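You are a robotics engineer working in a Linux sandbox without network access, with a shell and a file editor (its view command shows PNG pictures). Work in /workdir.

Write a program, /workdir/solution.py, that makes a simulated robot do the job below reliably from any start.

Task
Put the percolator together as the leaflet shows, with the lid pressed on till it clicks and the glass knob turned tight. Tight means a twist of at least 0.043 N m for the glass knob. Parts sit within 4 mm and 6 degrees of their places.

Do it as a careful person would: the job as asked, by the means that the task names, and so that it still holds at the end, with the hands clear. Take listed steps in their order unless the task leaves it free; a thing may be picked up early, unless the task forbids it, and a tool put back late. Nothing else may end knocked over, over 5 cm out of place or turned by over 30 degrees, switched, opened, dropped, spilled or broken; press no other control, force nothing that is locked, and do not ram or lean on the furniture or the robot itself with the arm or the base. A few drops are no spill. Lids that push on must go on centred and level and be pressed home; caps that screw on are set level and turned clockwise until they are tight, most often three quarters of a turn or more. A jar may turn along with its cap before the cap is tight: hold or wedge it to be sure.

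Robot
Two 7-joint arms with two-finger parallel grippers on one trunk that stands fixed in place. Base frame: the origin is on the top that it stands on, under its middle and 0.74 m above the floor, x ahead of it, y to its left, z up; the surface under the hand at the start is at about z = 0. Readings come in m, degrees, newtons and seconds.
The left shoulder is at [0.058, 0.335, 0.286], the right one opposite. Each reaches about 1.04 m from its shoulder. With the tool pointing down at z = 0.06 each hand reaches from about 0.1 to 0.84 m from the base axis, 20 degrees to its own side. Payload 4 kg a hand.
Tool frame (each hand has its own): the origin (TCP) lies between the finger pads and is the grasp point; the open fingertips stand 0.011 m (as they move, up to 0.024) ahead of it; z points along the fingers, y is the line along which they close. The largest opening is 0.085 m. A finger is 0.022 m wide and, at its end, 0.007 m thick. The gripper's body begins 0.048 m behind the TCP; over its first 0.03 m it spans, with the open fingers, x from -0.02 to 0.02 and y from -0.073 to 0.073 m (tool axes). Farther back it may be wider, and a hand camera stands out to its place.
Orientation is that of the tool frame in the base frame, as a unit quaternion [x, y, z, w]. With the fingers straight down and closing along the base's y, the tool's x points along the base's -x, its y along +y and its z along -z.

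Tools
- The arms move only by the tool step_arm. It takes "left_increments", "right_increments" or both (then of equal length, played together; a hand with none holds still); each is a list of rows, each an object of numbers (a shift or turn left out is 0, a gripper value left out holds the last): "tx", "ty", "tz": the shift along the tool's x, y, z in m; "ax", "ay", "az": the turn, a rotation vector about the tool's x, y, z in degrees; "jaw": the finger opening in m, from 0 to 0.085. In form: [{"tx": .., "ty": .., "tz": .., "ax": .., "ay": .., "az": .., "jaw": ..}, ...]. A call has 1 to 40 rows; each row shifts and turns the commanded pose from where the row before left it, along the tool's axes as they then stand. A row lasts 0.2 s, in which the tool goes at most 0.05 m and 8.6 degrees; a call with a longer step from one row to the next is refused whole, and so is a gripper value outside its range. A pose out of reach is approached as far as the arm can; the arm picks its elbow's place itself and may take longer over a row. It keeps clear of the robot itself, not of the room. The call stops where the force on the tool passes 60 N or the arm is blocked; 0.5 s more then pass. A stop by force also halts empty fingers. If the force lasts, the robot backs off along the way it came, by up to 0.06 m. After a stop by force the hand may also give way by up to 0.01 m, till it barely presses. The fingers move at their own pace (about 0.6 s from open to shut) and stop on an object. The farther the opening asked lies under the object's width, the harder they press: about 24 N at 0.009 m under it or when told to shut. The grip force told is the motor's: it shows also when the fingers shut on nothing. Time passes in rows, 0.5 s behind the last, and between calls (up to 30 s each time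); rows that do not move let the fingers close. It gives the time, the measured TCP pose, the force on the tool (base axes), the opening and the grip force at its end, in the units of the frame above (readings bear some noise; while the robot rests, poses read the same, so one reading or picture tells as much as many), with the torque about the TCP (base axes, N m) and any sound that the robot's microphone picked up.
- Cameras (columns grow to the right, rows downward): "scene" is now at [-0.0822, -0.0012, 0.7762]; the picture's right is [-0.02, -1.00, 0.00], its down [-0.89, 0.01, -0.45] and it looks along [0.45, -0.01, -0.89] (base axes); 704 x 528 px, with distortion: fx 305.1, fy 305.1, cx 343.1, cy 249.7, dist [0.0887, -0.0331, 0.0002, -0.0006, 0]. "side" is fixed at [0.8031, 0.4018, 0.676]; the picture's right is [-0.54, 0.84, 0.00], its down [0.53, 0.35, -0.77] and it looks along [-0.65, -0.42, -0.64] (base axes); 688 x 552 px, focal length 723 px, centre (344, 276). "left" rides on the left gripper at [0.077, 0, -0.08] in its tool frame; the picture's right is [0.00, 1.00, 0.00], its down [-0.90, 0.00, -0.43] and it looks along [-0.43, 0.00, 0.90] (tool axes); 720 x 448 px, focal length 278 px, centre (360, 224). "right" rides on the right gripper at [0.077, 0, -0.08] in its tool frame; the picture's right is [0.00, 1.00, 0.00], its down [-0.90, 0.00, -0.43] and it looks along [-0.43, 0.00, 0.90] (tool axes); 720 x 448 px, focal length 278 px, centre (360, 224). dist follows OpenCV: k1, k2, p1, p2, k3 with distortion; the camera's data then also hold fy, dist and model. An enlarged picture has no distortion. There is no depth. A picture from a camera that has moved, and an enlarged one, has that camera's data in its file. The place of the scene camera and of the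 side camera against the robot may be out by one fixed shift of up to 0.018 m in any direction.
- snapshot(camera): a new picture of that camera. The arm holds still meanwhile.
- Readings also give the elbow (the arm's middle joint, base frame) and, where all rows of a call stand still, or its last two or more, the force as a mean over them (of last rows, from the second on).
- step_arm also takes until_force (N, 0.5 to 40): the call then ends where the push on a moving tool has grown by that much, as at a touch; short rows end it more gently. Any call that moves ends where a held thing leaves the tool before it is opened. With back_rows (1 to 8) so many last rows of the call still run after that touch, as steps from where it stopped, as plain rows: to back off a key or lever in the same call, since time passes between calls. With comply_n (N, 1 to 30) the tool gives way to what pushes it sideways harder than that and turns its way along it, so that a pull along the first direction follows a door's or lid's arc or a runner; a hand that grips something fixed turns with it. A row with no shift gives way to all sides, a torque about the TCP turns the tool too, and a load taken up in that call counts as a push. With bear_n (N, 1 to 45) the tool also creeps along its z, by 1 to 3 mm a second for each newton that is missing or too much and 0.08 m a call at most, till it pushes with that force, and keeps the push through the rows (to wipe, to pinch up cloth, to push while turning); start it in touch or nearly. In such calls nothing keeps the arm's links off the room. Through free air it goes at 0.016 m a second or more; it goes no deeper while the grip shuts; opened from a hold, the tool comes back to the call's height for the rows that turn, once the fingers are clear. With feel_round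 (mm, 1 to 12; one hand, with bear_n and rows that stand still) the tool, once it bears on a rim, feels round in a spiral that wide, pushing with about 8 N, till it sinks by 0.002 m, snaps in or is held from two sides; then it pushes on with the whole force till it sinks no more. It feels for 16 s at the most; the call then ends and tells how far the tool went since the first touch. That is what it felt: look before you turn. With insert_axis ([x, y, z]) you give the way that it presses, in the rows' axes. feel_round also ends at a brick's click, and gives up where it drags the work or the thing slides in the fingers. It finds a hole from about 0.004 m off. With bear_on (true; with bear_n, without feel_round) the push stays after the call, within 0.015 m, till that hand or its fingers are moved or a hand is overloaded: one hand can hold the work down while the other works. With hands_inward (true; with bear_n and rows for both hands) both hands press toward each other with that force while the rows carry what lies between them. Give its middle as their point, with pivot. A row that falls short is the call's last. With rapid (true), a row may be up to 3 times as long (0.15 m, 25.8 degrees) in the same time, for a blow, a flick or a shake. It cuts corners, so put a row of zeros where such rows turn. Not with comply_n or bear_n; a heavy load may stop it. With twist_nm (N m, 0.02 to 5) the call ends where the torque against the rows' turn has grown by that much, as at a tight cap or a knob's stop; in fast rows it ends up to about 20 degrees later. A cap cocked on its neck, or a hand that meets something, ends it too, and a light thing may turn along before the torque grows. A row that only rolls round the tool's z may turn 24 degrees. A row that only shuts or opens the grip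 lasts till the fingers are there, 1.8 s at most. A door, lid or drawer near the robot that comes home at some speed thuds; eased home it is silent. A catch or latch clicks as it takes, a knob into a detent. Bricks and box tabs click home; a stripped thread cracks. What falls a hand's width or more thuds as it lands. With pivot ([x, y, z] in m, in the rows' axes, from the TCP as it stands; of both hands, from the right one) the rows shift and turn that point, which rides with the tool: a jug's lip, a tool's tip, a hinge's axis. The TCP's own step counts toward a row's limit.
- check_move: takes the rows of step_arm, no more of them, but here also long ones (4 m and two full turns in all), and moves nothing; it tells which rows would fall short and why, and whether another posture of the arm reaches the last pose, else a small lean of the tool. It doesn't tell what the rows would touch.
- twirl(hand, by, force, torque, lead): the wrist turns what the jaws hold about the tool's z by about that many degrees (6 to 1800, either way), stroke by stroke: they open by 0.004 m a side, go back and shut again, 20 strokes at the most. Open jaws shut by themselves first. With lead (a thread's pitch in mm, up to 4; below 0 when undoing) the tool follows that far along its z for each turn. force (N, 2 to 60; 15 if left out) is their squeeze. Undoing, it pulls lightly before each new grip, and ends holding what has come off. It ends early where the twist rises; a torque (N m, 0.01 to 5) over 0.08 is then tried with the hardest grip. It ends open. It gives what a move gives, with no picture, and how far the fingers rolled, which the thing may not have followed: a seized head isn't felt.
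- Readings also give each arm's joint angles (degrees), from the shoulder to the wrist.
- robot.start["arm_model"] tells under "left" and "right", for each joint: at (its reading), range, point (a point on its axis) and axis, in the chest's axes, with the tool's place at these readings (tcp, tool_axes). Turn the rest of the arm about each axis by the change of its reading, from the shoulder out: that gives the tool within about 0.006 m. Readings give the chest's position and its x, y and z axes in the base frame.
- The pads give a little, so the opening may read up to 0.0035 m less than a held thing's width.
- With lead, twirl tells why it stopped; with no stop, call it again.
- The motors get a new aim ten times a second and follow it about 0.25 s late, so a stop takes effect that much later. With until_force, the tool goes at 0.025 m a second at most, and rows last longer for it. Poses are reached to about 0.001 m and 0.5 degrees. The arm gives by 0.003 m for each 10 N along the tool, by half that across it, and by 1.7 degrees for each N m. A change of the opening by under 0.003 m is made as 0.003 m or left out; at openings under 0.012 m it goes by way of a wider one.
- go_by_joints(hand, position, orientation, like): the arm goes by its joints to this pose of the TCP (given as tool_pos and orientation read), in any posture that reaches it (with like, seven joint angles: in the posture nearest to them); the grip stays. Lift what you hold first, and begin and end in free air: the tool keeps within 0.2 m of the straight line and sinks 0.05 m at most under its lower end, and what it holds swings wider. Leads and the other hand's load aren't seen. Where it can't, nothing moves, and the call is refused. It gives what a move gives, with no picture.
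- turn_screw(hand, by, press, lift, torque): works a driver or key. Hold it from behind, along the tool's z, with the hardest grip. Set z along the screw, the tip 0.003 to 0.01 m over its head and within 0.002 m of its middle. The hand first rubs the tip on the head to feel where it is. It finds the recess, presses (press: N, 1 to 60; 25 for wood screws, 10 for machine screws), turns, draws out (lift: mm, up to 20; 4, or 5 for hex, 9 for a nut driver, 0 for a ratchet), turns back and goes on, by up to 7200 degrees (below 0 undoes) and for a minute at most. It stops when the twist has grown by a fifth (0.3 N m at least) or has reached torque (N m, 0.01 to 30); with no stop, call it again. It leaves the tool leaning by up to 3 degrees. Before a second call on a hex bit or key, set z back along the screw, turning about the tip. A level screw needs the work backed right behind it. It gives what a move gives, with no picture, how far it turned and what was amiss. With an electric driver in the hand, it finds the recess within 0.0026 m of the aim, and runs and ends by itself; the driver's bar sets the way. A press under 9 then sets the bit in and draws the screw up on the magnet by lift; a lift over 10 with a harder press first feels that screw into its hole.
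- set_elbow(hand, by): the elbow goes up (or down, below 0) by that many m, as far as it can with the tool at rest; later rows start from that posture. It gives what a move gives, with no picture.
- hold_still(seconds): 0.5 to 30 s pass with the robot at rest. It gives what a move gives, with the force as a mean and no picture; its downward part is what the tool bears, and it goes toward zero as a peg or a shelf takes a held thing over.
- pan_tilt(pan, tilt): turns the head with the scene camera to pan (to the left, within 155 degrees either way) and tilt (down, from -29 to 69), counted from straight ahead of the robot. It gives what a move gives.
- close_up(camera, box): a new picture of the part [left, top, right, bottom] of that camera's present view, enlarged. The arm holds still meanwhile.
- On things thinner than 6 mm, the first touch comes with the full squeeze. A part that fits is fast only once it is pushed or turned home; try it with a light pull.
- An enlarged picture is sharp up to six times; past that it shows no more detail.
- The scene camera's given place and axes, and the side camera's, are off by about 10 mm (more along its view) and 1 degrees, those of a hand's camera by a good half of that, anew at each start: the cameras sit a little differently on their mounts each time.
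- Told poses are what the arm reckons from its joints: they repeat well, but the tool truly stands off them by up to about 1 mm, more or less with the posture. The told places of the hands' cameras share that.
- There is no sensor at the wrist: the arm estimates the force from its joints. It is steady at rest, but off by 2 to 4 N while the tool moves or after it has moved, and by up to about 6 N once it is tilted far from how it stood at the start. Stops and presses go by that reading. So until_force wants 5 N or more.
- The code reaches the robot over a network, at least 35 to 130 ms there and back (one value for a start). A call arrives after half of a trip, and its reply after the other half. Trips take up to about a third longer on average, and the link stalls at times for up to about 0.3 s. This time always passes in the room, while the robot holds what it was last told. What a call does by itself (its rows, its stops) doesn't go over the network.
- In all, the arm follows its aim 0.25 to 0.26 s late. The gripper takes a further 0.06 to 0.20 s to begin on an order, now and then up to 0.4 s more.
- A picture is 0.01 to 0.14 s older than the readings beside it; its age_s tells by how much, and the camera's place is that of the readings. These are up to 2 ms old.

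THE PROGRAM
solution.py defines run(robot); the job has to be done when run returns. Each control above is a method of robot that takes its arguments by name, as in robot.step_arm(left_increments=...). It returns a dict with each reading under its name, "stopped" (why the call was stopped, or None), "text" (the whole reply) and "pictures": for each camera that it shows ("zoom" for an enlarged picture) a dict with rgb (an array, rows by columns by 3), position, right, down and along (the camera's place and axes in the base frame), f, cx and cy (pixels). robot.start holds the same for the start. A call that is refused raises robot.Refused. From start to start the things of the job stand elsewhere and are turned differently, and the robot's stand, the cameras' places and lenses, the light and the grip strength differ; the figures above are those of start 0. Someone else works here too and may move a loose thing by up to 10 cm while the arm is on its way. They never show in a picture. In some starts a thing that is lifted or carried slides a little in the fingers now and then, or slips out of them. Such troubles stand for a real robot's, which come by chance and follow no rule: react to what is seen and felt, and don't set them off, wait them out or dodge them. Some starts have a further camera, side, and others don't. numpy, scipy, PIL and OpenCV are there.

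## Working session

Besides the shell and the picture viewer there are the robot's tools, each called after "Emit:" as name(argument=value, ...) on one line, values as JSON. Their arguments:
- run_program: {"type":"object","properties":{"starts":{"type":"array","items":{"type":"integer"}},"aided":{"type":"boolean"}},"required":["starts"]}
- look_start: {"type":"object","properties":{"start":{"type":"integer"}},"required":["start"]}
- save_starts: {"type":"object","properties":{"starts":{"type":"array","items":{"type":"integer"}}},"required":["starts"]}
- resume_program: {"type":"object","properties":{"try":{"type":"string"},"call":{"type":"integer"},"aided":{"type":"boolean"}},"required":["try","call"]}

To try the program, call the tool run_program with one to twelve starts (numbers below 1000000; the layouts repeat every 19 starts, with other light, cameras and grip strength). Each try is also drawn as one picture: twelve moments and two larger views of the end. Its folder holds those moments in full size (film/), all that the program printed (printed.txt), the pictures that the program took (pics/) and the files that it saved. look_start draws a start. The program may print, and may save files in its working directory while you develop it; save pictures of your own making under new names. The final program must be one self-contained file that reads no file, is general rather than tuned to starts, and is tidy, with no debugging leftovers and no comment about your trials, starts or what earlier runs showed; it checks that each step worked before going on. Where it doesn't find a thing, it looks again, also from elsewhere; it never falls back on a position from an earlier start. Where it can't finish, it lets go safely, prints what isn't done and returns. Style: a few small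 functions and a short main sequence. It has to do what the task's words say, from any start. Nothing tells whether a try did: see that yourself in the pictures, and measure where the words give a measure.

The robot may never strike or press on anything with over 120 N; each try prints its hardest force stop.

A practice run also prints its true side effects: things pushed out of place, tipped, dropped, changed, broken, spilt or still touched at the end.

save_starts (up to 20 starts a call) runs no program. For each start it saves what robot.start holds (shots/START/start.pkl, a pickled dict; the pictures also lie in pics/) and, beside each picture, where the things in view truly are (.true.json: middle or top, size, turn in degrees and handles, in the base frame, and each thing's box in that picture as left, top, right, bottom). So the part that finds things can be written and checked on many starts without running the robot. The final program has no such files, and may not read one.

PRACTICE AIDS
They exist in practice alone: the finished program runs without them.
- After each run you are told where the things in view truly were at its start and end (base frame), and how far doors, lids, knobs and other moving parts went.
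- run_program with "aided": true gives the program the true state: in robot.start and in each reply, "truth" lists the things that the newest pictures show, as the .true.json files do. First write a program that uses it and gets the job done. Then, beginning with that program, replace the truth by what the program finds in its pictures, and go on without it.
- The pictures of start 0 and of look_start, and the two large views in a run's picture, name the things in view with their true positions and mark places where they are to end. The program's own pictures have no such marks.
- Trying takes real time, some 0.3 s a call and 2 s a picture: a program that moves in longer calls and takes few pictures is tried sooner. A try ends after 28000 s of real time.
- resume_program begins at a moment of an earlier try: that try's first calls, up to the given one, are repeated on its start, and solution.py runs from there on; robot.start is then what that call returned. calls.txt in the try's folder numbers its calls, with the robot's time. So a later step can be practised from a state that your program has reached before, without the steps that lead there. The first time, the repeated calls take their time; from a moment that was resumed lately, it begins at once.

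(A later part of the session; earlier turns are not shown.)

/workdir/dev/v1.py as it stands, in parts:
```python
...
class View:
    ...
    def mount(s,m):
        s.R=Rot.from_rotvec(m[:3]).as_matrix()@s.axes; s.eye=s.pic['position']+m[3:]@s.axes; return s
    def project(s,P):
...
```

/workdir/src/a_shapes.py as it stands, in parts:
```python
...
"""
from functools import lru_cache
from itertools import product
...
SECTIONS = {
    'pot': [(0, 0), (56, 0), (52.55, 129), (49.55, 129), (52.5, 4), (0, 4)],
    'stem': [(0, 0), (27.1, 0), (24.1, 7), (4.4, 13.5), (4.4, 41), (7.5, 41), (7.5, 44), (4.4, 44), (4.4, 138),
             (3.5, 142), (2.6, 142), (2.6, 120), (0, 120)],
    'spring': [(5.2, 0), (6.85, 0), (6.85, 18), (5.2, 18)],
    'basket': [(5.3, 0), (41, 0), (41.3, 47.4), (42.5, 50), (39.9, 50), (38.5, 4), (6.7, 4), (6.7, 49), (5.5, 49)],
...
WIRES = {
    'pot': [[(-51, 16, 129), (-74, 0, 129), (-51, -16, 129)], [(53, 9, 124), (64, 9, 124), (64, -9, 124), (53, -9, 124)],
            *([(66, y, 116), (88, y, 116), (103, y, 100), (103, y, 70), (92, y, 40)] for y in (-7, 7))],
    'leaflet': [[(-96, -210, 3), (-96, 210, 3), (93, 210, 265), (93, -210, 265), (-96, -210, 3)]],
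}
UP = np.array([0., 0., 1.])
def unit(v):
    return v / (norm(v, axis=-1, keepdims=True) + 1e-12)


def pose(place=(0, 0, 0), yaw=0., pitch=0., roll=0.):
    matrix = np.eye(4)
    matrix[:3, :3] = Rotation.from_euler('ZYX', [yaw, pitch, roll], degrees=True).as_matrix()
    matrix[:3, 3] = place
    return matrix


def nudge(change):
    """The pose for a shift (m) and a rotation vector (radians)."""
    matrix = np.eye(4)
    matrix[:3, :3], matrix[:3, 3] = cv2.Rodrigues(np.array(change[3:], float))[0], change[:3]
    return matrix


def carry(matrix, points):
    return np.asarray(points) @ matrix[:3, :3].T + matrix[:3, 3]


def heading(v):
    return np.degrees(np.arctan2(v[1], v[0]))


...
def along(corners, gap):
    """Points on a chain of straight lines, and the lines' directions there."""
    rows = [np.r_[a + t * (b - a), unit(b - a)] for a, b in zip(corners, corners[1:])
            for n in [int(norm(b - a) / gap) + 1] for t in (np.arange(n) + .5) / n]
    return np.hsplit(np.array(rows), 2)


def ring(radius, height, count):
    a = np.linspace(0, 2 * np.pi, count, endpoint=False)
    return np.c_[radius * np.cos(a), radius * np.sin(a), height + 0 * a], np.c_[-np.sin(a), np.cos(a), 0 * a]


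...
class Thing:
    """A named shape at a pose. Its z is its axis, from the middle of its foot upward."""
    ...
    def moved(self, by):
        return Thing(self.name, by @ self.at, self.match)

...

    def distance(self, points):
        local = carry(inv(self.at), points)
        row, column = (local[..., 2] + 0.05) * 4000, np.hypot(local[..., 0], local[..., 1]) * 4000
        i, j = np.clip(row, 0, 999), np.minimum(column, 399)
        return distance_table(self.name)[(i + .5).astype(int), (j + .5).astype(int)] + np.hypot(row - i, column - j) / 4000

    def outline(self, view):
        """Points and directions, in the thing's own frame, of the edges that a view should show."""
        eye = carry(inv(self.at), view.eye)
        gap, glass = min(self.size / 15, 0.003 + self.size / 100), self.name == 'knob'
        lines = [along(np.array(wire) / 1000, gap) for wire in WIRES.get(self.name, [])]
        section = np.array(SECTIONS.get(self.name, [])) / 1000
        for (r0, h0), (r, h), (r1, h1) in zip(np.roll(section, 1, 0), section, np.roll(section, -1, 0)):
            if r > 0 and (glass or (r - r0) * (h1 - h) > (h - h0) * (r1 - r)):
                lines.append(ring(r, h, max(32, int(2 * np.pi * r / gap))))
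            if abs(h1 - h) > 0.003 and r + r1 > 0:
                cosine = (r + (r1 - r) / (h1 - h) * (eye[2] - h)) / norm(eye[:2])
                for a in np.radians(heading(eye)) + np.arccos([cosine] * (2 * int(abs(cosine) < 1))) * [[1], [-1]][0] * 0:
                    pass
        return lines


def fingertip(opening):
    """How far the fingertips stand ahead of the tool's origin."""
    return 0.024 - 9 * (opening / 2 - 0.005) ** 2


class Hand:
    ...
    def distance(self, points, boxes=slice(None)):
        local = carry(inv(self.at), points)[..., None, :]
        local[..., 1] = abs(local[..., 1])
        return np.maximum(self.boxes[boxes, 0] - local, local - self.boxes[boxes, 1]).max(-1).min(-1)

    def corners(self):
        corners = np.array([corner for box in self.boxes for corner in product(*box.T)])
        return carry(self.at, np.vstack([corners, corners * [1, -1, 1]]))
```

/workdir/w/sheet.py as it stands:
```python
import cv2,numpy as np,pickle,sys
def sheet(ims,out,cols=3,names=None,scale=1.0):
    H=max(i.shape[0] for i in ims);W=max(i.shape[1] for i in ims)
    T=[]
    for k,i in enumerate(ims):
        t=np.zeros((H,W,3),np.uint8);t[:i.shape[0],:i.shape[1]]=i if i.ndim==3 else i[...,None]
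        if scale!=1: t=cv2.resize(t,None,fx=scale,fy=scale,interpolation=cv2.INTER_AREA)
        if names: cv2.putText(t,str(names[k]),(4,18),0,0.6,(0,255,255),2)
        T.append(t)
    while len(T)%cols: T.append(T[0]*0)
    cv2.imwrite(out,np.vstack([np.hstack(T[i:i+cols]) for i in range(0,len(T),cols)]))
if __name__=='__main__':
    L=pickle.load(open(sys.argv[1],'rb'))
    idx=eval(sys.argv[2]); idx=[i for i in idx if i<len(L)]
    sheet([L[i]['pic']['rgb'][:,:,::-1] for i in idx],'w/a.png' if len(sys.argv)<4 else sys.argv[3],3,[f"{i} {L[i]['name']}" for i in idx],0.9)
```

View /workdir/w/a.png

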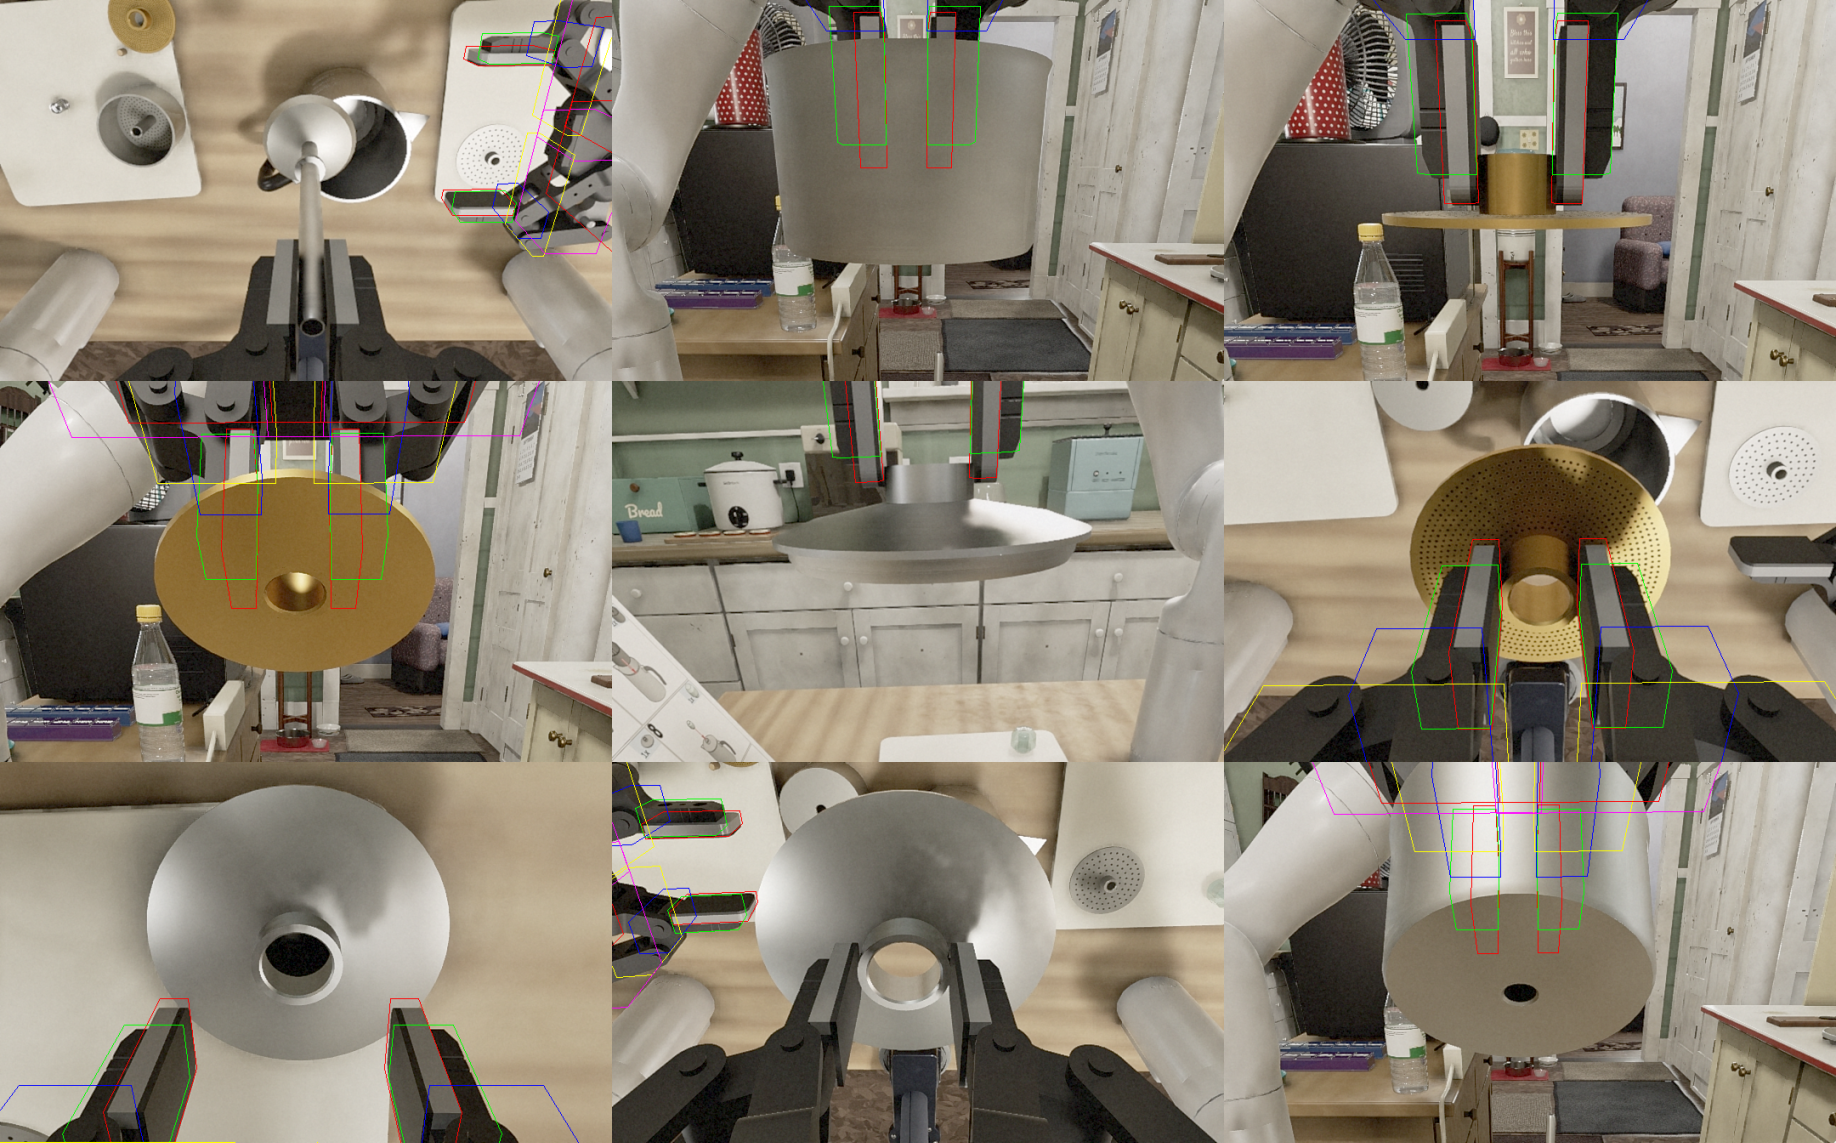

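```bash
cd /workdir && python3 - <<'E'
s=open('src/a_shapes.py').read()
a=s.index("    def outline(self, view):"); b=s.index("def fingertip")
s=s[:a]+'''    def outline(self, eye, gap):
        """Points and directions, in the thing's own frame, of its edges as seen from the eye."""
        eye, glass = carry(inv(self.at), eye), self.name == 'knob'
        lines = [along(np.array(wire) / 1000, gap) for wire in WIRES.get(self.name, [])]
        section = np.array(SECTIONS.get(self.name, [])) / 1000
        for (r0, h0), (r, h), (r1, h1) in zip(np.roll(section, 1, 0), section, np.roll(section, -1, 0)):
            if r > 0 and (glass or (r - r0) * (h1 - h) > (h - h0) * (r1 - r)):
                lines.append(ring(r, h, int(2 * np.pi * (r + 0.2 * self.size) / gap)))
            if abs(h1 - h) > 0.003 and r + r1 > 0 and (glass or h1 > h):
                cosine = (r + (r1 - r) / (h1 - h) * (eye[2] - h)) / norm(eye[:2])
                for side in (1, -1) if abs(cosine) < 1 else ():
                    turn = pose(yaw=heading(eye) + side * np.degrees(np.arccos(cosine)))
                    lines.append(along(carry(turn, [(r, 0, h), (r1, 0, h1)]), gap))
        points, directions = map(np.vstack, zip(*lines))
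        if not glass and self.name in SECTIONS:
            shown = ~hidden(points, eye, [Thing(self.name, np.eye(4))], 2 * self.size)
            points, directions = points[shown], directions[shown]
        return points, directions


def hidden(points, eye, solids, depth=0.16):
    rays = points[:, None] + unit(eye - points)[:, None] * np.arange(0.0008, depth, 0.001)[:, None]
    return np.any([solid.distance(rays).min(1) < 0 for solid in solids] + [np.zeros(len(points), bool)], 0)


'''+s[b:]
open('src/a_shapes.py','w').write(s)
E
cat > src/b_vision.py <<'E'


# ---------------------------------------------------------------- seeing

FAINT = 1.5e-4  # squared contrast at which an edge counts half


class View:
    """A picture, the place of its camera, and the solids that stand in the way."""

    def __init__(self, picture, mount=np.eye(4), blockers=()):
        self.told = pose(picture['position'])
        self.told[:3, :3] = Rotation.from_matrix(np.c_[picture['right'], picture['down'], picture['along']]).as_matrix()
        self.to_camera = inv(self.told @ mount)
        self.eye = (self.told @ mount)[:3, 3]
        self.f, self.centre = picture['f'], np.array([picture['cx'], picture['cy']]) - 0.5
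        self.image = np.sqrt(picture['rgb'].astype(np.float32) / 255 + 0.02)
        self.blockers, self.fields = list(blockers), {}

    def project(self, points, to_camera=None):
        local = carry(self.to_camera if to_camera is None else to_camera, points)
        return local[..., :2] / np.maximum(local[..., 2:], 0.01) * self.f + self.centre

    def pixel(self, point):
        """The size of a pixel at that point."""
        return max(carry(self.to_camera, point)[2], 0.01) / self.f

    def shows(self, points):
        pixels = self.project(points)
        return ((pixels > 3) & (pixels < np.array(self.image.shape[1::-1]) - 4)).all(-1)

    def normals(self, points, directions):
        return unit(self.project(points + 1e-4 * directions) - self.project(points))[:, ::-1] * [1, -1]

    def field(self, blur):
        """Squared contrast, with the edge's direction as a doubled angle, and the same squashed to 0..1."""
        blur = round(max(blur, 1) * 2) / 2
        if blur not in self.fields:
            smooth = cv2.GaussianBlur(self.image, (0, 0), blur)
            smooth += 1.5 * (smooth - smooth.mean(2, keepdims=True))
            x, y = (cv2.Sobel(smooth, -1, *way, scale=blur / 8) for way in ((1, 0), (0, 1)))
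            field = np.dstack([(x * x - y * y).sum(2), (2 * x * y).sum(2)])
            self.fields[blur] = field, field / (norm(field, axis=2, keepdims=True) + FAINT)
        return self.fields[blur]

    def edges(self, points, directions, reach):
        """For each point the edge next to it: its pixel, its normal and its strength (0..1)."""
        size = self.pixel(points.mean(0))
        span, normals = max(reach / size, 1.5), self.normals(points, directions)
        steps = np.linspace(-span, span, 41)
        pixels = self.project(points)[:, None] + normals[:, None] * steps[:, None]
        field = self.field(max(span / 8, 0.00015 / size))[0]
        across = (cv2.remap(field, pixels.astype(np.float32), None, cv2.INTER_CUBIC) * doubled(normals)[:, None]).sum(2)
        peak = (across[:, 1:-1] > across[:, :-2]) & (across[:, 1:-1] >= across[:, 2:])
        contrast = np.sqrt(np.maximum(across[:, 1:-1], 0)) * peak
        best = (contrast / (contrast + 0.03) * np.exp(-1.5 * (steps[1:-1] / span) ** 2)).argmax(1)
        rows = np.arange(len(points))
        return pixels[rows, best + 1], normals, contrast[rows, best] ** 2 / (contrast[rows, best] ** 2 + FAINT)

    def marks(self, thing):
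        """The part of a thing's outline that is in plain view, and what share of the whole that is."""
        points, directions = thing.outline(self.eye, thing.size / 22)
        placed = carry(thing.at, points)
        shown = self.shows(placed) & ~hidden(placed, self.eye, self.blockers)
        return points[shown], directions[shown], shown.mean()


def doubled(normals):
    return np.c_[normals[:, 0] ** 2 - normals[:, 1] ** 2, 2 * normals[:, 0] * normals[:, 1]]


def settle(model, slack, views, marks, reaches):
    """Draws outlines onto edges. model(change, view) is the thing's pose as that view's camera takes it.

    Returns the change, each number held back by its slack, and the share of the outline that lies on edges.
    """
    change = np.zeros(len(slack))

    def misses(change):
        return np.concatenate([
            ((view.project(points, view.to_camera @ model(change, view)) - pixels) * normals).sum(1) * size
            for view, (points, *_), (pixels, normals, _), size in zip(views, marks, found, sizes)])

    for reach in reaches:
        ats = [model(change, view) for view in views]
        found = [view.edges(carry(at, points), directions @ at[:3, :3].T, reach)
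                 for view, at, (points, directions, _) in zip(views, ats, marks)]
        sizes = [view.pixel(carry(at, points.mean(0))) for view, at, (points, *_) in zip(views, ats, marks)]
        strength = np.concatenate([edges[2] for edges in found])
        scale = np.concatenate([np.full(len(edges[2]), max(reach / 3, size / 2)) for edges, size in zip(found, sizes)])
        for _ in range(5):
            miss = misses(change) / scale
            slope = np.transpose([misses(change + 1e-3 * step) / scale - miss for step in np.diag(slack)]) * 1e3
            weighted = slope.T * strength / (1 + miss ** 2) / 4
            change -= slack * np.linalg.solve(weighted @ slope + np.eye(len(slack)), weighted @ miss + change / slack)
    return change, np.mean(strength / (1 + (misses(change) / scale / 1.5) ** 4))


def fit(thing, views, slack, reach, frame=np.eye(4)):
    """The thing moved onto its edges. The slack (shift in mm, turn in degrees) is given in the frame's axes."""
    slack = np.r_[np.array(slack[:3]) / 1000, np.radians(slack[3:])] + 1e-6
    frame = pose(thing.middle) @ np.diag([1, 1, 1, 0]) @ frame @ np.diag([1, 1, 1, 0]) + pose(thing.middle) * [0, 0, 0, 1]
    seen = [(view, marks) for view in views for marks in [view.marks(thing)] if len(marks[0]) > 20]
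    if not seen:
        return Thing(thing.name, thing.at)
    views, marks = zip(*seen)
    local = inv(frame) @ thing.at
    change, match = settle(lambda change, _: frame @ nudge(change) @ local, slack, views, marks,
                           np.geomspace(max(reach, 0.0006), 0.0006, 4))
    return Thing(thing.name, frame @ nudge(change) @ local, match * min(1, max(share for *_, share in marks) / 0.5))


def scan(view, thing, shifts, grain, count=2):
    """The thing at those of the shifts where its outline meets most edges."""
    points, directions = thing.outline(view.eye, thing.size / 8)
    points = carry(thing.at, points)
    ways = doubled(view.normals(points, directions @ thing.at[:3, :3].T)).astype(np.float32)
    field = view.field(grain / view.pixel(thing.middle))[1]
    points, moves = carry(view.to_camera, points).astype(np.float32), (shifts @ view.to_camera[:3, :3].T).astype(np.float32)
    kept = np.arange(len(shifts))
    for some, most in ((slice(None, None, 5), max(len(shifts) // 30, 50)), (slice(None), 50)):
        scores = []
        for chunk in np.array_split(kept, len(kept) // 20000 + 1):
            x, y, z = (points[some, k] + moves[chunk, k, None] for k in range(3))
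            z = np.float32(view.f) / np.maximum(z, 0.01)
            met = cv2.remap(field, x * z + np.float32(view.centre[0]), y * z + np.float32(view.centre[1]), cv2.INTER_LINEAR)
            scores.append(met.reshape(len(chunk), -1) @ ways[some].ravel() / len(ways[some]))
        order = np.argsort(-np.concatenate(scores))[:most]
        kept, scores = kept[order], np.concatenate(scores)[order]
    return apart([Thing(thing.name, pose(shifts[k]) @ thing.at, score) for k, score in zip(kept, scores)], 4 * grain, count)
E
cat > src/b2.py <<'E'


def apart(things, gap, count):
    """The best matches, leaving out those that repeat a better one."""
    best = []
    for thing in sorted(things, key=lambda thing: -thing.match):
        if len(best) < count and all(norm(thing.foot - other.foot) + norm(thing.top - other.top) > gap for other in best):
            best.append(thing)
    return best


@lru_cache
def rests(name):
    """The tilts at which a part can lie still, each with the height of its middle."""
    section = np.array(SECTIONS[name]) / 1000
    section = np.vstack([section, section * [-1, 1]]) - [0, section[:, 1].max() / 2]
    hull = ConvexHull(section)
    return sorted((np.degrees(np.arctan2(abs(a), -b)), -c) for (a, b, c), ends in zip(hull.equations, section[hull.simplices])
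                  if a > -1e-6 and np.prod(ends @ [b, -a] + np.array([1, -1]) * 0) < 1 and norm(ends[0] - ends[1]) > 0.007)


def grid(centre, span, step):
    steps = np.arange(-span, span + step / 2, step)
    return np.stack(np.meshgrid(steps + centre[0], steps + centre[1], 0), -1).reshape(-1, 3)


def search(view, name, centre, span, lying=False, floor=0.004, count=6):
    """Candidates for a part that stands (or lies) within the span round the centre, best first."""
    model = Thing(name, np.eye(4))
    grain = max(model.size / 25, view.pixel(np.r_[centre[:2], 0]))
    cells = int(span / (0.1 * view.eye[2])) + 1
    found = []
    for cell in grid(centre, span - span / cells, 2 * span / cells):
        for tilt, height in rests(name)[1:] if lying else rests(name)[:1]:
            yaws = np.linspace(0, 360, int(2.5 * model.size / grain) if 1 < tilt < 179 else 1, endpoint=False)
            for yaw in yaws if view.shows(cell) else ():
                thing = model.moved(pose(cell + UP * (floor + height), yaw, tilt) @ pose(-model.middle))
                found += scan(view, thing, grid((0, 0), span / cells, 1.5 * grain), grain)
    return apart(found, 6 * grain, count)
E
cat > dev/lib.py <<'E'
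import sys,pickle,glob,json,time,types
sys.path[:0]=['/workdir/w']
from sheet import sheet
import numpy as np,cv2
cv2.setNumThreads(1)
def source(): return ''.join(open(f).read() for f in sorted(glob.glob('/workdir/src/*.py')))
open('/workdir/w/sol.py','w').write(source())
from sol import *
import sol
NAME={'stem':'pump stem','spring':'basket spring','basket':'coffee basket','filter':'filter disc','spreader':'spreader plate','lid':'percolator lid','knob':'glass knob','pot':'percolator pot','leaflet':'percolator leaflet'}
def true(start):
    T={}
    for s in (start%19,start%19+19):
      for f in glob.glob(f'/workdir/shots/{s}/pics/*.true.json'):
        for t in json.load(open(f))['things']: T[t['name']]=t
    out={k:T[n] for k,n in NAME.items() if n in T}
    for k,t in out.items():
        t['c']=np.array(t['centre'])
        if k=='pot': a=np.radians(t['yaw']); t['c']=t['c']-0.0175*np.array([np.cos(a),np.sin(a),0])
    return out
def draw(view,things,im=None,col=(0,0,255)):
    if im is None: im=(255*np.clip(view.image,0,1)**1.5).astype(np.uint8)[:,:,::-1].copy()
    for t in things:
        for p in view.project(carry(t.at,view.marks(t)[0])): cv2.circle(im,tuple(np.round(p*16).astype(int).tolist()),10,col,-1,cv2.LINE_AA,4)
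    return im
def mountof(x):
    m=np.eye(4); m[:3,:3]=Rotation.from_rotvec(x[:3]).as_matrix().T; m[:3,3]=x[3:6]; return m
def tool(r,h):
    T=np.eye(4);T[:3,:3]=Rotation.from_quat(r[h+'_orientation']).as_matrix();T[:3,3]=r[h+'_tool_pos']; return T
SURVEY=sorted(glob.glob('/workdir/runs/01[34]_start*'),key=lambda s:int(s.split('start')[1]))
E
cat > dev/t_scene.py <<'E'
from lib import *
from multiprocessing import Pool
def one(d):
    s=int(d.split('start')[1]); L=pickle.load(open(d+'/log.pkl','rb')); T=true(s); out=f'{s%19:2d} '
    V=[View(l['pic']) for l in L[1:]]; C=[(x,y) for x in (.28,.68) for y in (.36,0,-.36)]
    for name in sys.argv[1:]:
        t0=time.time(); F=[]
        for v,c in zip(V,C):
            for t in search(v,name,c,0.2,count=3):
                f=fit(t,[v],(5,5,15,2,2,0),t.size/15); F.append((f,t))
        ok=[norm(t.middle[:2]-T[name]['c'][:2])<0.05 for f,t in F]
        g=lambda o,k:max([x[k].match for x,b in zip(F,ok) if b==o]+[0])
        out+=f'|{name[:4]} {g(True,1):.2f}/{g(False,1):.2f} {g(True,0):.2f}/{g(False,0):.2f} {time.time()-t0:.0f}s'
    return out
if __name__=='__main__':
    for k in SECTIONS: print(k,np.round(rests(k),3).tolist())
    with Pool(2) as p:
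        for o in p.imap(one,SURVEY): print(o,flush=True)
E
cd dev && export OMP_NUM_THREADS=1 OPENBLAS_NUM_THREADS=1 && time python3 t_scene.py pot stem spring basket filter spreader lid knob
```

```text
pot [[0.0, 0.064], [91.532, 0.054], [180.0, 0.064]]
stem [[0.0, 0.071], [99.341, 0.015]]
spring [[0.0, 0.009], [90.0, 0.007], [180.0, 0.009]]
basket [[0.0, 0.025], [88.282, 0.042], [180.0, 0.025]]
filter [[0.0, 0.008], [152.152, 0.012], [180.0, 0.008]]
spreader [[0.0, 0.007], [161.372, 0.009], [180.0, 0.007]]
lid [[0.0, 0.014], [50.845, 0.046], [153.909, 0.019], [180.0, 0.014]]
knob [[0.0, 0.016], [52.224, 0.018], [90.0, 0.016], [122.152, 0.018], [180.0, 0.016]]
 0 |pot 0.49/0.40 0.61/0.21 2s|stem 0.65/0.34 0.72/0.25 1s|spri 0.72/0.75 0.62/0.70 1s|bask 0.78/0.61 0.71/0.39 1s|filt 0.86/0.54 0.82/0.41 1s|spre 0.71/0.60 0.54/0.56 1s|lid 0.68/0.55 0.40/0.34 1s|knob 0.45/0.38 0.42/0.37 1s
 1 |pot 0.58/0.48 0.61/0.24 2s|stem 0.49/0.36 0.72/0.25 1s|spri 0.61/0.75 0.63/0.71 1s|bask 0.77/0.63 0.70/0.36 1s|filt 0.87/0.58 0.81/0.40 1s|spre 0.77/0.69 0.55/0.55 1s|lid 0.75/0.62 0.55/0.28 1s|knob 0.49/0.40 0.44/0.35 1s
 2 |pot 0.64/0.39 0.62/0.32 1s|stem 0.36/0.36 0.47/0.23 1s|spri 0.62/0.60 0.61/0.62 1s|bask 0.80/0.60 0.69/0.37 1s|filt 0.80/0.50 0.75/0.39 1s|spre 0.72/0.58 0.65/0.53 0s|lid 0.74/0.51 0.73/0.29 1s|knob 0.41/0.36 0.49/0.38 1s
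 3 |pot 0.75/0.42 0.70/0.25 1s|stem 0.47/0.33 0.67/0.25 1s|spri 0.67/0.75 0.65/0.68 1s|bask 0.79/0.51 0.68/0.34 1s|filt 0.87/0.54 0.79/0.37 1s|spre 0.76/0.61 0.77/0.54 1s|lid 0.72/0.61 0.75/0.23 1s|knob 0.46/0.33 0.42/0.34 1s
 4 |pot 0.59/0.41 0.57/0.23 1s|stem 0.59/0.32 0.72/0.28 1s|spri 0.56/0.63 0.66/0.56 1s|bask 0.80/0.65 0.65/0.40 1s|filt 0.78/0.49 0.79/0.40 1s|spre 0.73/0.59 0.56/0.54 0s|lid 0.78/0.60 0.72/0.33 1s|knob 0.46/0.32 0.44/0.32 1s
 5 |pot 0.51/0.49 0.60/0.28 1s|stem 0.54/0.29 0.72/0.26 1s|spri 0.62/0.58 0.62/0.48 1s|bask 0.74/0.58 0.65/0.38 1s|filt 0.87/0.54 0.81/0.37 1s|spre 0.71/0.68 0.74/0.53 0s|lid 0.79/0.58 0.77/0.29 1s|knob 0.43/0.33 0.48/0.32 1s
 6 |pot 0.68/0.48 0.62/0.24 1s|stem 0.35/0.29 0.30/0.27 1s|spri 0.66/0.70 0.50/0.65 1s|bask 0.72/0.60 0.75/0.46 1s|filt 0.85/0.48 0.48/0.42 1s|spre 0.73/0.74 0.49/0.64 0s|lid 0.71/0.63 0.64/0.40 1s|knob 0.00/0.48 0.00/0.32 1s
 7 |pot 0.61/0.55 0.49/0.26 1s|stem 0.55/0.36 0.77/0.24 1s|spri 0.66/0.66 0.65/0.60 1s|bask 0.73/0.59 0.72/0.39 1s|filt 0.88/0.52 0.81/0.41 1s|spre 0.81/0.60 0.77/0.61 0s|lid 0.69/0.50 0.89/0.32 1s|knob 0.45/0.46 0.47/0.41 1s
 8 |pot 0.51/0.38 0.58/0.23 1s|stem 0.38/0.33 0.73/0.33 1s|spri 0.52/0.60 0.63/0.46 1s|bask 0.77/0.57 0.64/0.35 1s|filt 0.83/0.60 0.79/0.37 1s|spre 0.71/0.60 0.76/0.62 1s|lid 0.72/0.49 0.52/0.26 1s|knob 0.44/0.30 0.44/0.35 1s
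 9 |pot 0.66/0.52 0.35/0.25 1s|stem 0.50/0.38 0.71/0.31 1s|spri 0.57/0.61 0.60/0.56 1s|bask 0.77/0.67 0.72/0.41 1s|filt 0.83/0.60 0.78/0.39 1s|spre 0.78/0.60 0.76/0.61 1s|lid 0.81/0.68 0.84/0.38 1s|knob 0.46/0.57 0.47/0.34 1s
10 |pot 0.75/0.37 0.57/0.28 1s|stem 0.47/0.33 0.66/0.29 1s|spri 0.00/0.60 0.00/0.57 1s|bask 0.70/0.53 0.62/0.42 1s|filt 0.82/0.49 0.78/0.40 1s|spre 0.75/0.57 0.80/0.48 1s|lid 0.77/0.45 0.49/0.30 1s|knob 0.62/0.29 0.42/0.33 1s
11 |pot 0.58/0.53 0.61/0.20 1s|stem 0.43/0.30 0.79/0.25 1s|spri 0.68/0.58 0.72/0.56 1s|bask 0.71/0.53 0.54/0.36 1s|filt 0.88/0.59 0.84/0.43 1s|spre 0.75/0.57 0.75/0.58 1s|lid 0.71/0.58 0.50/0.33 1s|knob 0.43/0.33 0.47/0.35 1s
12 |pot 0.66/0.56 0.63/0.24 1s|stem 0.50/0.41 0.74/0.34 1s|spri 0.64/0.75 0.70/0.74 1s|bask 0.80/0.65 0.76/0.42 1s|filt 0.88/0.60 0.81/0.40 1s|spre 0.76/0.66 0.76/0.60 1s|lid 0.74/0.62 0.46/0.35 1s|knob 0.49/0.36 0.56/0.38 1s
13 |pot 0.56/0.37 0.42/0.20 1s|stem 0.44/0.31 0.66/0.30 1s|spri 0.61/0.63 0.61/0.59 1s|bask 0.68/0.54 0.49/0.31 1s|filt 0.86/0.63 0.82/0.43 1s|spre 0.75/0.62 0.74/0.67 1s|lid 0.75/0.57 0.63/0.34 1s|knob 0.51/0.32 0.51/0.40 1s
14 |pot 0.53/0.38 0.58/0.24 1s|stem 0.56/0.32 0.73/0.26 1s|spri 0.57/0.61 0.59/0.59 1s|bask 0.82/0.59 0.71/0.41 1s|filt 0.87/0.49 0.80/0.36 1s|spre 0.73/0.58 0.73/0.59 1s|lid 0.78/0.47 0.75/0.29 1s|knob 0.42/0.32 0.43/0.39 1s
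15 |pot 0.54/0.39 0.60/0.20 2s|stem 0.49/0.34 0.71/0.38 1s|spri 0.60/0.76 0.57/0.70 1s|bask 0.69/0.62 0.68/0.36 1s|filt 0.86/0.64 0.77/0.38 1s|spre 0.76/0.66 0.67/0.56 1s|lid 0.72/0.63 0.40/0.34 1s|knob 0.47/0.33 0.48/0.32 1s
16 |pot 0.54/0.49 0.63/0.21 2s|stem 0.56/0.39 0.75/0.26 1s|spri 0.67/0.65 0.70/0.56 1s|bask 0.83/0.63 0.73/0.37 1s|filt 0.86/0.50 0.82/0.40 1s|spre 0.73/0.63 0.78/0.48 1s|lid 0.78/0.59 0.79/0.36 1s|knob 0.41/0.32 0.42/0.35 1s
17 |pot 0.44/0.44 0.66/0.28 1s|stem 0.45/0.36 0.74/0.25 1s|spri 0.60/0.59 0.62/0.51 1s|bask 0.82/0.62 0.67/0.38 1s|filt 0.83/0.55 0.78/0.38 1s|spre 0.78/0.59 0.78/0.51 1s|lid 0.71/0.53 0.50/0.32 1s|knob 0.45/0.30 0.47/0.35 1s
18 |pot 0.59/0.52 0.59/0.31 2s|stem 0.52/0.34 0.69/0.24 1s|spri 0.56/0.77 0.60/0.65 1s|bask 0.83/0.60 0.71/0.40 1s|filt 0.87/0.57 0.77/0.41 1s|spre 0.76/0.61 0.81/0.53 1s|lid 0.70/0.47 0.74/0.28 1s|knob 0.45/0.30 0.45/0.38 1s
real	1m12.019s
user	2m13.424s
sys	0m1.900s
```

```bash
cd /workdir && python3 - <<'E'
s=open('src/a_shapes.py').read()
s=s.replace('''    def distance(self, points):
        local = carry(inv(self.at), points)
        row,''','''    def pieces(self):
        """Convex sets of points that together make up the thing."""
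        rings = [ring(r, h, 24)[0] for r, h in np.array(SECTIONS.get(self.name, [])) / 1000]
        pieces = [np.vstack(pair) for pair in zip(rings, rings[1:])] + [np.array(wire) / 1000 for wire in WIRES.get(self.name, [])]
        return [carry(self.at, piece) for piece in pieces]

    def distance(self, points):
        local = carry(inv(self.at), points)
        row,''')
s=s.replace('''    def corners(self):
        corners = np.array([corner for box in self.boxes for corner in product(*box.T)])
        return carry(self.at, np.vstack([corners, corners * [1, -1, 1]]))''','''    def pieces(self):
        corners = np.array([list(product(*box.T)) for box in self.boxes])
        return carry(self.at, np.vstack([corners, corners * [1, -1, 1]]))''')
s=s.replace('''            *([(66, y, 116), (88, y, 116), (103, y, 100), (103, y, 70), (92, y, 40)] for y in (-7, 7))],''','''            [(66, 7, 116), (88, 7, 116), (103, 7, 100), (103, 7, 70), (92, 7, 40), (92, -7, 40), (103, -7, 70), (103, -7, 100),
             (88, -7, 116), (66, -7, 116)]],''')
open('src/a_shapes.py','w').write(s)
s=open('src/b_vision.py').read()
s=s.replace('''        self.blockers, self.fields = list(blockers), {}
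''','''        self.open, self.fields = np.zeros(self.image.shape[:2], np.uint8), {}
        self.open[4:-4, 4:-4] = 1

    def cover(self, solids):
        """A copy of the view that takes no notice of where these solids show."""
        view = copy(self)
        view.open = self.open.copy()
        for piece in (piece for solid in solids for piece in solid.pieces()):
            if carry(self.to_camera, piece)[:, 2].min() > 0.01:
                hull = cv2.convexHull(self.project(piece).astype(np.int32))
                cv2.fillConvexPoly(view.open, hull, 0)
                cv2.polylines(view.open, [hull], True, 0, 5)
        return view
''').replace("mount=np.eye(4), blockers=()","mount=np.eye(4)").replace("A picture, the place of its camera, and the solids that stand in the way.","A picture and the place of its camera, put right by the mount's known error.")
s=s.replace('''        pixels = self.project(points)
        return ((pixels > 3) & (pixels < np.array(self.image.shape[1::-1]) - 4)).all(-1)
''','''        column, row = np.clip(self.project(points), 0, np.array(self.open.shape[::-1]) - 1).astype(int).T
        return self.open[row, column] > 0
''')
s=s.replace('''    def marks(self, thing):''','''    def marks(self, thing, solids=()):''').replace("self.eye, self.blockers)","self.eye, solids)")
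s=s.replace('''    field = view.field(grain / view.pixel(thing.middle))[1]
''','''    field = view.field(grain / view.pixel(thing.middle))[1] * view.open[..., None]
''')
s=s.replace('''    def marks(self, thing''','''    def agreement(self, points, directions, grain):
        """How well the picture's edges run along these lines: about 0 by chance, 1 at best."""
        field = self.field(grain / self.pixel(points.mean(0)))[1]
        met = cv2.remap(field, self.project(points)[None].astype(np.float32), None, cv2.INTER_LINEAR)[0]
        return (met * doubled(self.normals(points, directions))).sum(1)

    def marks(self, thing''')
s=s.replace('''    return change, np.mean(strength / (1 + (misses(change) / scale / 1.5) ** 4))
''','''    return change
''').replace('''    Returns the change, each number held back by its slack, and the share of the outline that lies on edges.
''','''    Returns the change, in which each number is held back by its slack.
''')
a=s.index("def fit("); b=s.index("def scan(")
s=s[:a]+'''def fit(thing, views, slack, reach, frame=np.eye(4), solids=()):
    """The thing moved onto its edges. The slack (shift in mm, turn in degrees) is given in the frame's axes."""
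    seen = [(view, marks) for view in views for marks in [view.marks(thing, solids)] if len(marks[0]) > 20]
    if not seen:
        return Thing(thing.name, thing.at)
    frame = np.c_[frame[:, :3], [*thing.middle, 1]]
    local = inv(frame) @ thing.at
    change = settle(lambda change, _: frame @ nudge(change) @ local, np.r_[np.divide(slack[:3], 1000), np.radians(slack[3:])] + 1e-6,
                    *zip(*seen), np.geomspace(max(reach, 0.0006), 0.0006, 4))
    at = frame @ nudge(change) @ local
    met = [view.agreement(carry(at, points), directions @ at[:3, :3].T, 0.0003) for view, (points, directions, _) in seen]
    return Thing(thing.name, at, np.concatenate(met).mean() * min(1, 2 * max(marks[2] for _, marks in seen)))


'''+s[b:]
open('src/b_vision.py','w').write(s)
s=open('src/a_shapes.py').read().replace("from functools","from copy import copy\nfrom functools"); open('src/a_shapes.py','w').write(s)
s=open('src/b2.py').read()
a=s.index("@lru_cache\ndef rests"); b=s.index("def grid")
s=s[:a]+'''@lru_cache
def rests(name):
    """The tilts at which a part can lie still, each with the height of its middle."""
    section = np.array(SECTIONS[name]) / 1000
    hull = ConvexHull(np.vstack([section, section * [-1, 1]]) - [0, section[:, 1].max() / 2])
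    return sorted((np.degrees(np.arctan2(abs(a), -b)), -c) for (a, b, c), (start, end)
                  in zip(hull.equations, hull.points[hull.simplices]) if a > -1e-6 and norm(end - start) > 0.007
                  and (start @ [b, -a]) * (end @ [b, -a]) < 0.003 * norm(end - start))


'''+s[b:]
s=s.replace("for yaw in yaws if view.shows(cell) else ():","for yaw in yaws if view.shows(grid(cell, span / cells, span / cells / 2)).any() else ():")
s+='''

def find_leaflet(view):
    found = [thing for yaw in range(0, 360, 4)
             for thing in scan(view, Thing('leaflet', pose((0.5, 0, 0), yaw)), grid((0, 0), 0.45, 0.01), 0.006, 1)]
    return max((fit(thing, [view], (20, 20, 10, 0, 0, 5), 0.02) for thing in apart(found, 0, 4)), key=lambda thing: thing.match)
'''
open('src/b2.py','w').write(s)
E
mv src/b2.py src/c_search.py
cat > dev/t_scene.py <<'E'
from lib import *
from multiprocessing import Pool
def one(d):
    s=int(d.split('start')[1]); L=pickle.load(open(d+'/log.pkl','rb')); T=true(s); out=f'{s%19:2d} '
    V=[View(l['pic']) for l in L[1:]]; C=[(x,y) for x in (.28,.68) for y in (.36,0,-.36)]
    W=View(L[0]['pic']); lf=find_leaflet(W); lf=fit(lf,V,(20,20,10,0,0,5),0.015); known=[lf]
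    out+=f"leaf {lf.match:.2f} {((lf.foot-T['leaflet']['c']*[1,1,0])*1e3).round()} {(heading(lf.at[:,0])-T['leaflet']['yaw']-90+180)%360-180:.0f}"
    bad=[]
    for name in 'pot basket lid filter spreader stem knob spring'.split():
        t0=time.time(); F=[]
        for v,c in zip(V,C):
            v=v.cover(known)
            for lying in (False,True) if name in ('knob','spring') else (False,):
              for t in search(v,name,c,0.2,lying,count=3):
                f=fit(t,[v],(5,5,15,2,2,10 if name=='pot' else 0),t.size/15); F.append((f,t,v))
        ok=[norm(t.middle[:2]-T[name]['c'][:2])<0.05 for f,t,v in F]
        g=lambda o,k:max([x[k].match for x,b in zip(F,ok) if b==o]+[0])
        best=max(F,key=lambda x:x[0].match+x[1].match)
        out+=f'|{name[:4]} {g(True,1):.2f}/{g(False,1):.2f} {g(True,0):.2f}/{g(False,0):.2f}'+(f' t{best[0].tilt:.0f} {time.time()-t0:.0f}s' if name in ('knob','spring') else '')
        known.append(best[0])
        if name in ('knob','spring'):
            for o in (True,False):
                f,t,v=max([x for x,b in zip(F,ok) if b==o] or F,key=lambda x:x[0].match+x[1].match)
                bad.append(cv2.resize(cv2.getRectSubPix((255*np.clip(v.image,0,1)**2).astype(np.uint8)[:,:,::-1].copy(),(80,80),tuple(v.project(f.middle))),None,fx=1.2,fy=1.2))
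    if s in (19,25): sheet([draw(v,known) for v in V],f'../w/s{s}.png',3,None,.8)
    return out,np.vstack(bad)
if __name__=='__main__':
    for k in SECTIONS: print(k,np.round(rests(k),3).tolist())
    B=[]
    with Pool(2) as p:
        for o,b in p.imap(one,SURVEY): print(o,flush=True); B.append(b)
    a=np.hstack(B); b=cv2.imread('../w/s25.png'); W=max(a.shape[1],b.shape[1])
    cv2.imwrite('../w/a.png',np.vstack([np.pad(x,((0,0),(0,W-x.shape[1]),(0,0))) for x in (a,b)]))
E
cd dev && export OMP_NUM_THREADS=1 OPENBLAS_NUM_THREADS=1 && time python3 t_scene.py
```

```text
pot [[0.0, 0.064], [91.532, 0.054], [180.0, 0.064]]
stem [[0.0, 0.071], [99.341, 0.015]]
spring [[0.0, 0.009], [90.0, 0.007], [180.0, 0.009]]
basket [[0.0, 0.025], [88.282, 0.042], [180.0, 0.025]]
filter [[0.0, 0.008], [180.0, 0.008]]
spreader [[0.0, 0.007], [180.0, 0.007]]
lid [[0.0, 0.014], [180.0, 0.014]]
knob [[0.0, 0.016], [52.224, 0.018], [90.0, 0.016], [122.152, 0.018], [180.0, 0.016]]
 0 leaf 0.60 [-31. -24. -23.] -1|pot 0.60/0.40 0.74/0.25|bask 0.78/0.61 0.77/0.43|lid 0.68/0.38 0.64/0.31|filt 0.86/0.41 0.91/0.37|spre 0.71/0.35 0.68/0.32|stem 0.65/0.31 0.80/0.26|knob 0.47/0.50 0.45/0.51 t90 112s|spri 0.73/0.66 0.72/0.71 t180 18s
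 1 leaf 0.52 [-33.  11.  -7.] 0|pot 0.54/0.47 0.75/0.36|bask 0.77/0.63 0.79/0.48|lid 0.75/0.39 0.86/0.40|filt 0.87/0.42 0.93/0.32|spre 0.77/0.38 0.74/0.58|stem 0.49/0.31 0.79/0.23|knob 0.49/0.50 0.49/0.51 t90 111s|spri 0.62/0.66 0.66/0.74 t89 18s
 2 leaf 0.46 [-193.   50.   -3.] 173|pot 0.64/0.39 0.65/0.32|bask 0.80/0.60 0.77/0.45|lid 0.74/0.40 0.82/0.41|filt 0.80/0.50 0.87/0.43|spre 0.72/0.43 0.74/0.52|stem 0.35/0.30 0.61/0.25|knob 0.42/0.58 0.46/0.59 t85 143s|spri 0.62/0.69 0.60/0.70 t88 21s
 3 leaf 0.54 [-35.  13.  -2.] 1|pot 0.75/0.42 0.81/0.32|bask 0.79/0.51 0.76/0.40|lid 0.72/0.40 0.85/0.41|filt 0.87/0.45 0.91/0.37|spre 0.76/0.38 0.84/0.54|stem 0.47/0.33 0.76/0.32|knob 0.46/0.50 0.45/0.48 t90 121s|spri 0.67/0.71 0.71/0.69 t92 18s
 4 leaf 0.54 [-213. -164.   -0.] 171|pot 0.59/0.42 0.63/0.34|bask 0.80/0.65 0.81/0.50|lid 0.78/0.41 0.84/0.47|filt 0.78/0.44 0.87/0.40|spre 0.73/0.39 0.73/0.63|stem 0.59/0.32 0.80/0.26|knob 0.46/0.54 0.50/0.59 t88 140s|spri 0.58/0.73 0.60/0.78 t91 21s
 5 leaf 0.36 [-29. -23.  -2.] -1|pot 0.60/0.50 0.74/0.35|bask 0.74/0.58 0.76/0.46|lid 0.79/0.36 0.90/0.34|filt 0.87/0.44 0.92/0.38|spre 0.71/0.37 0.81/0.57|stem 0.54/0.27 0.78/0.20|knob 0.43/0.52 0.46/0.55 t90 126s|spri 0.63/0.64 0.64/0.68 t91 18s
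Still running in the background as job /tmp/bash_jobs.1000/49ea416cc9a7 (pid 2737).
```

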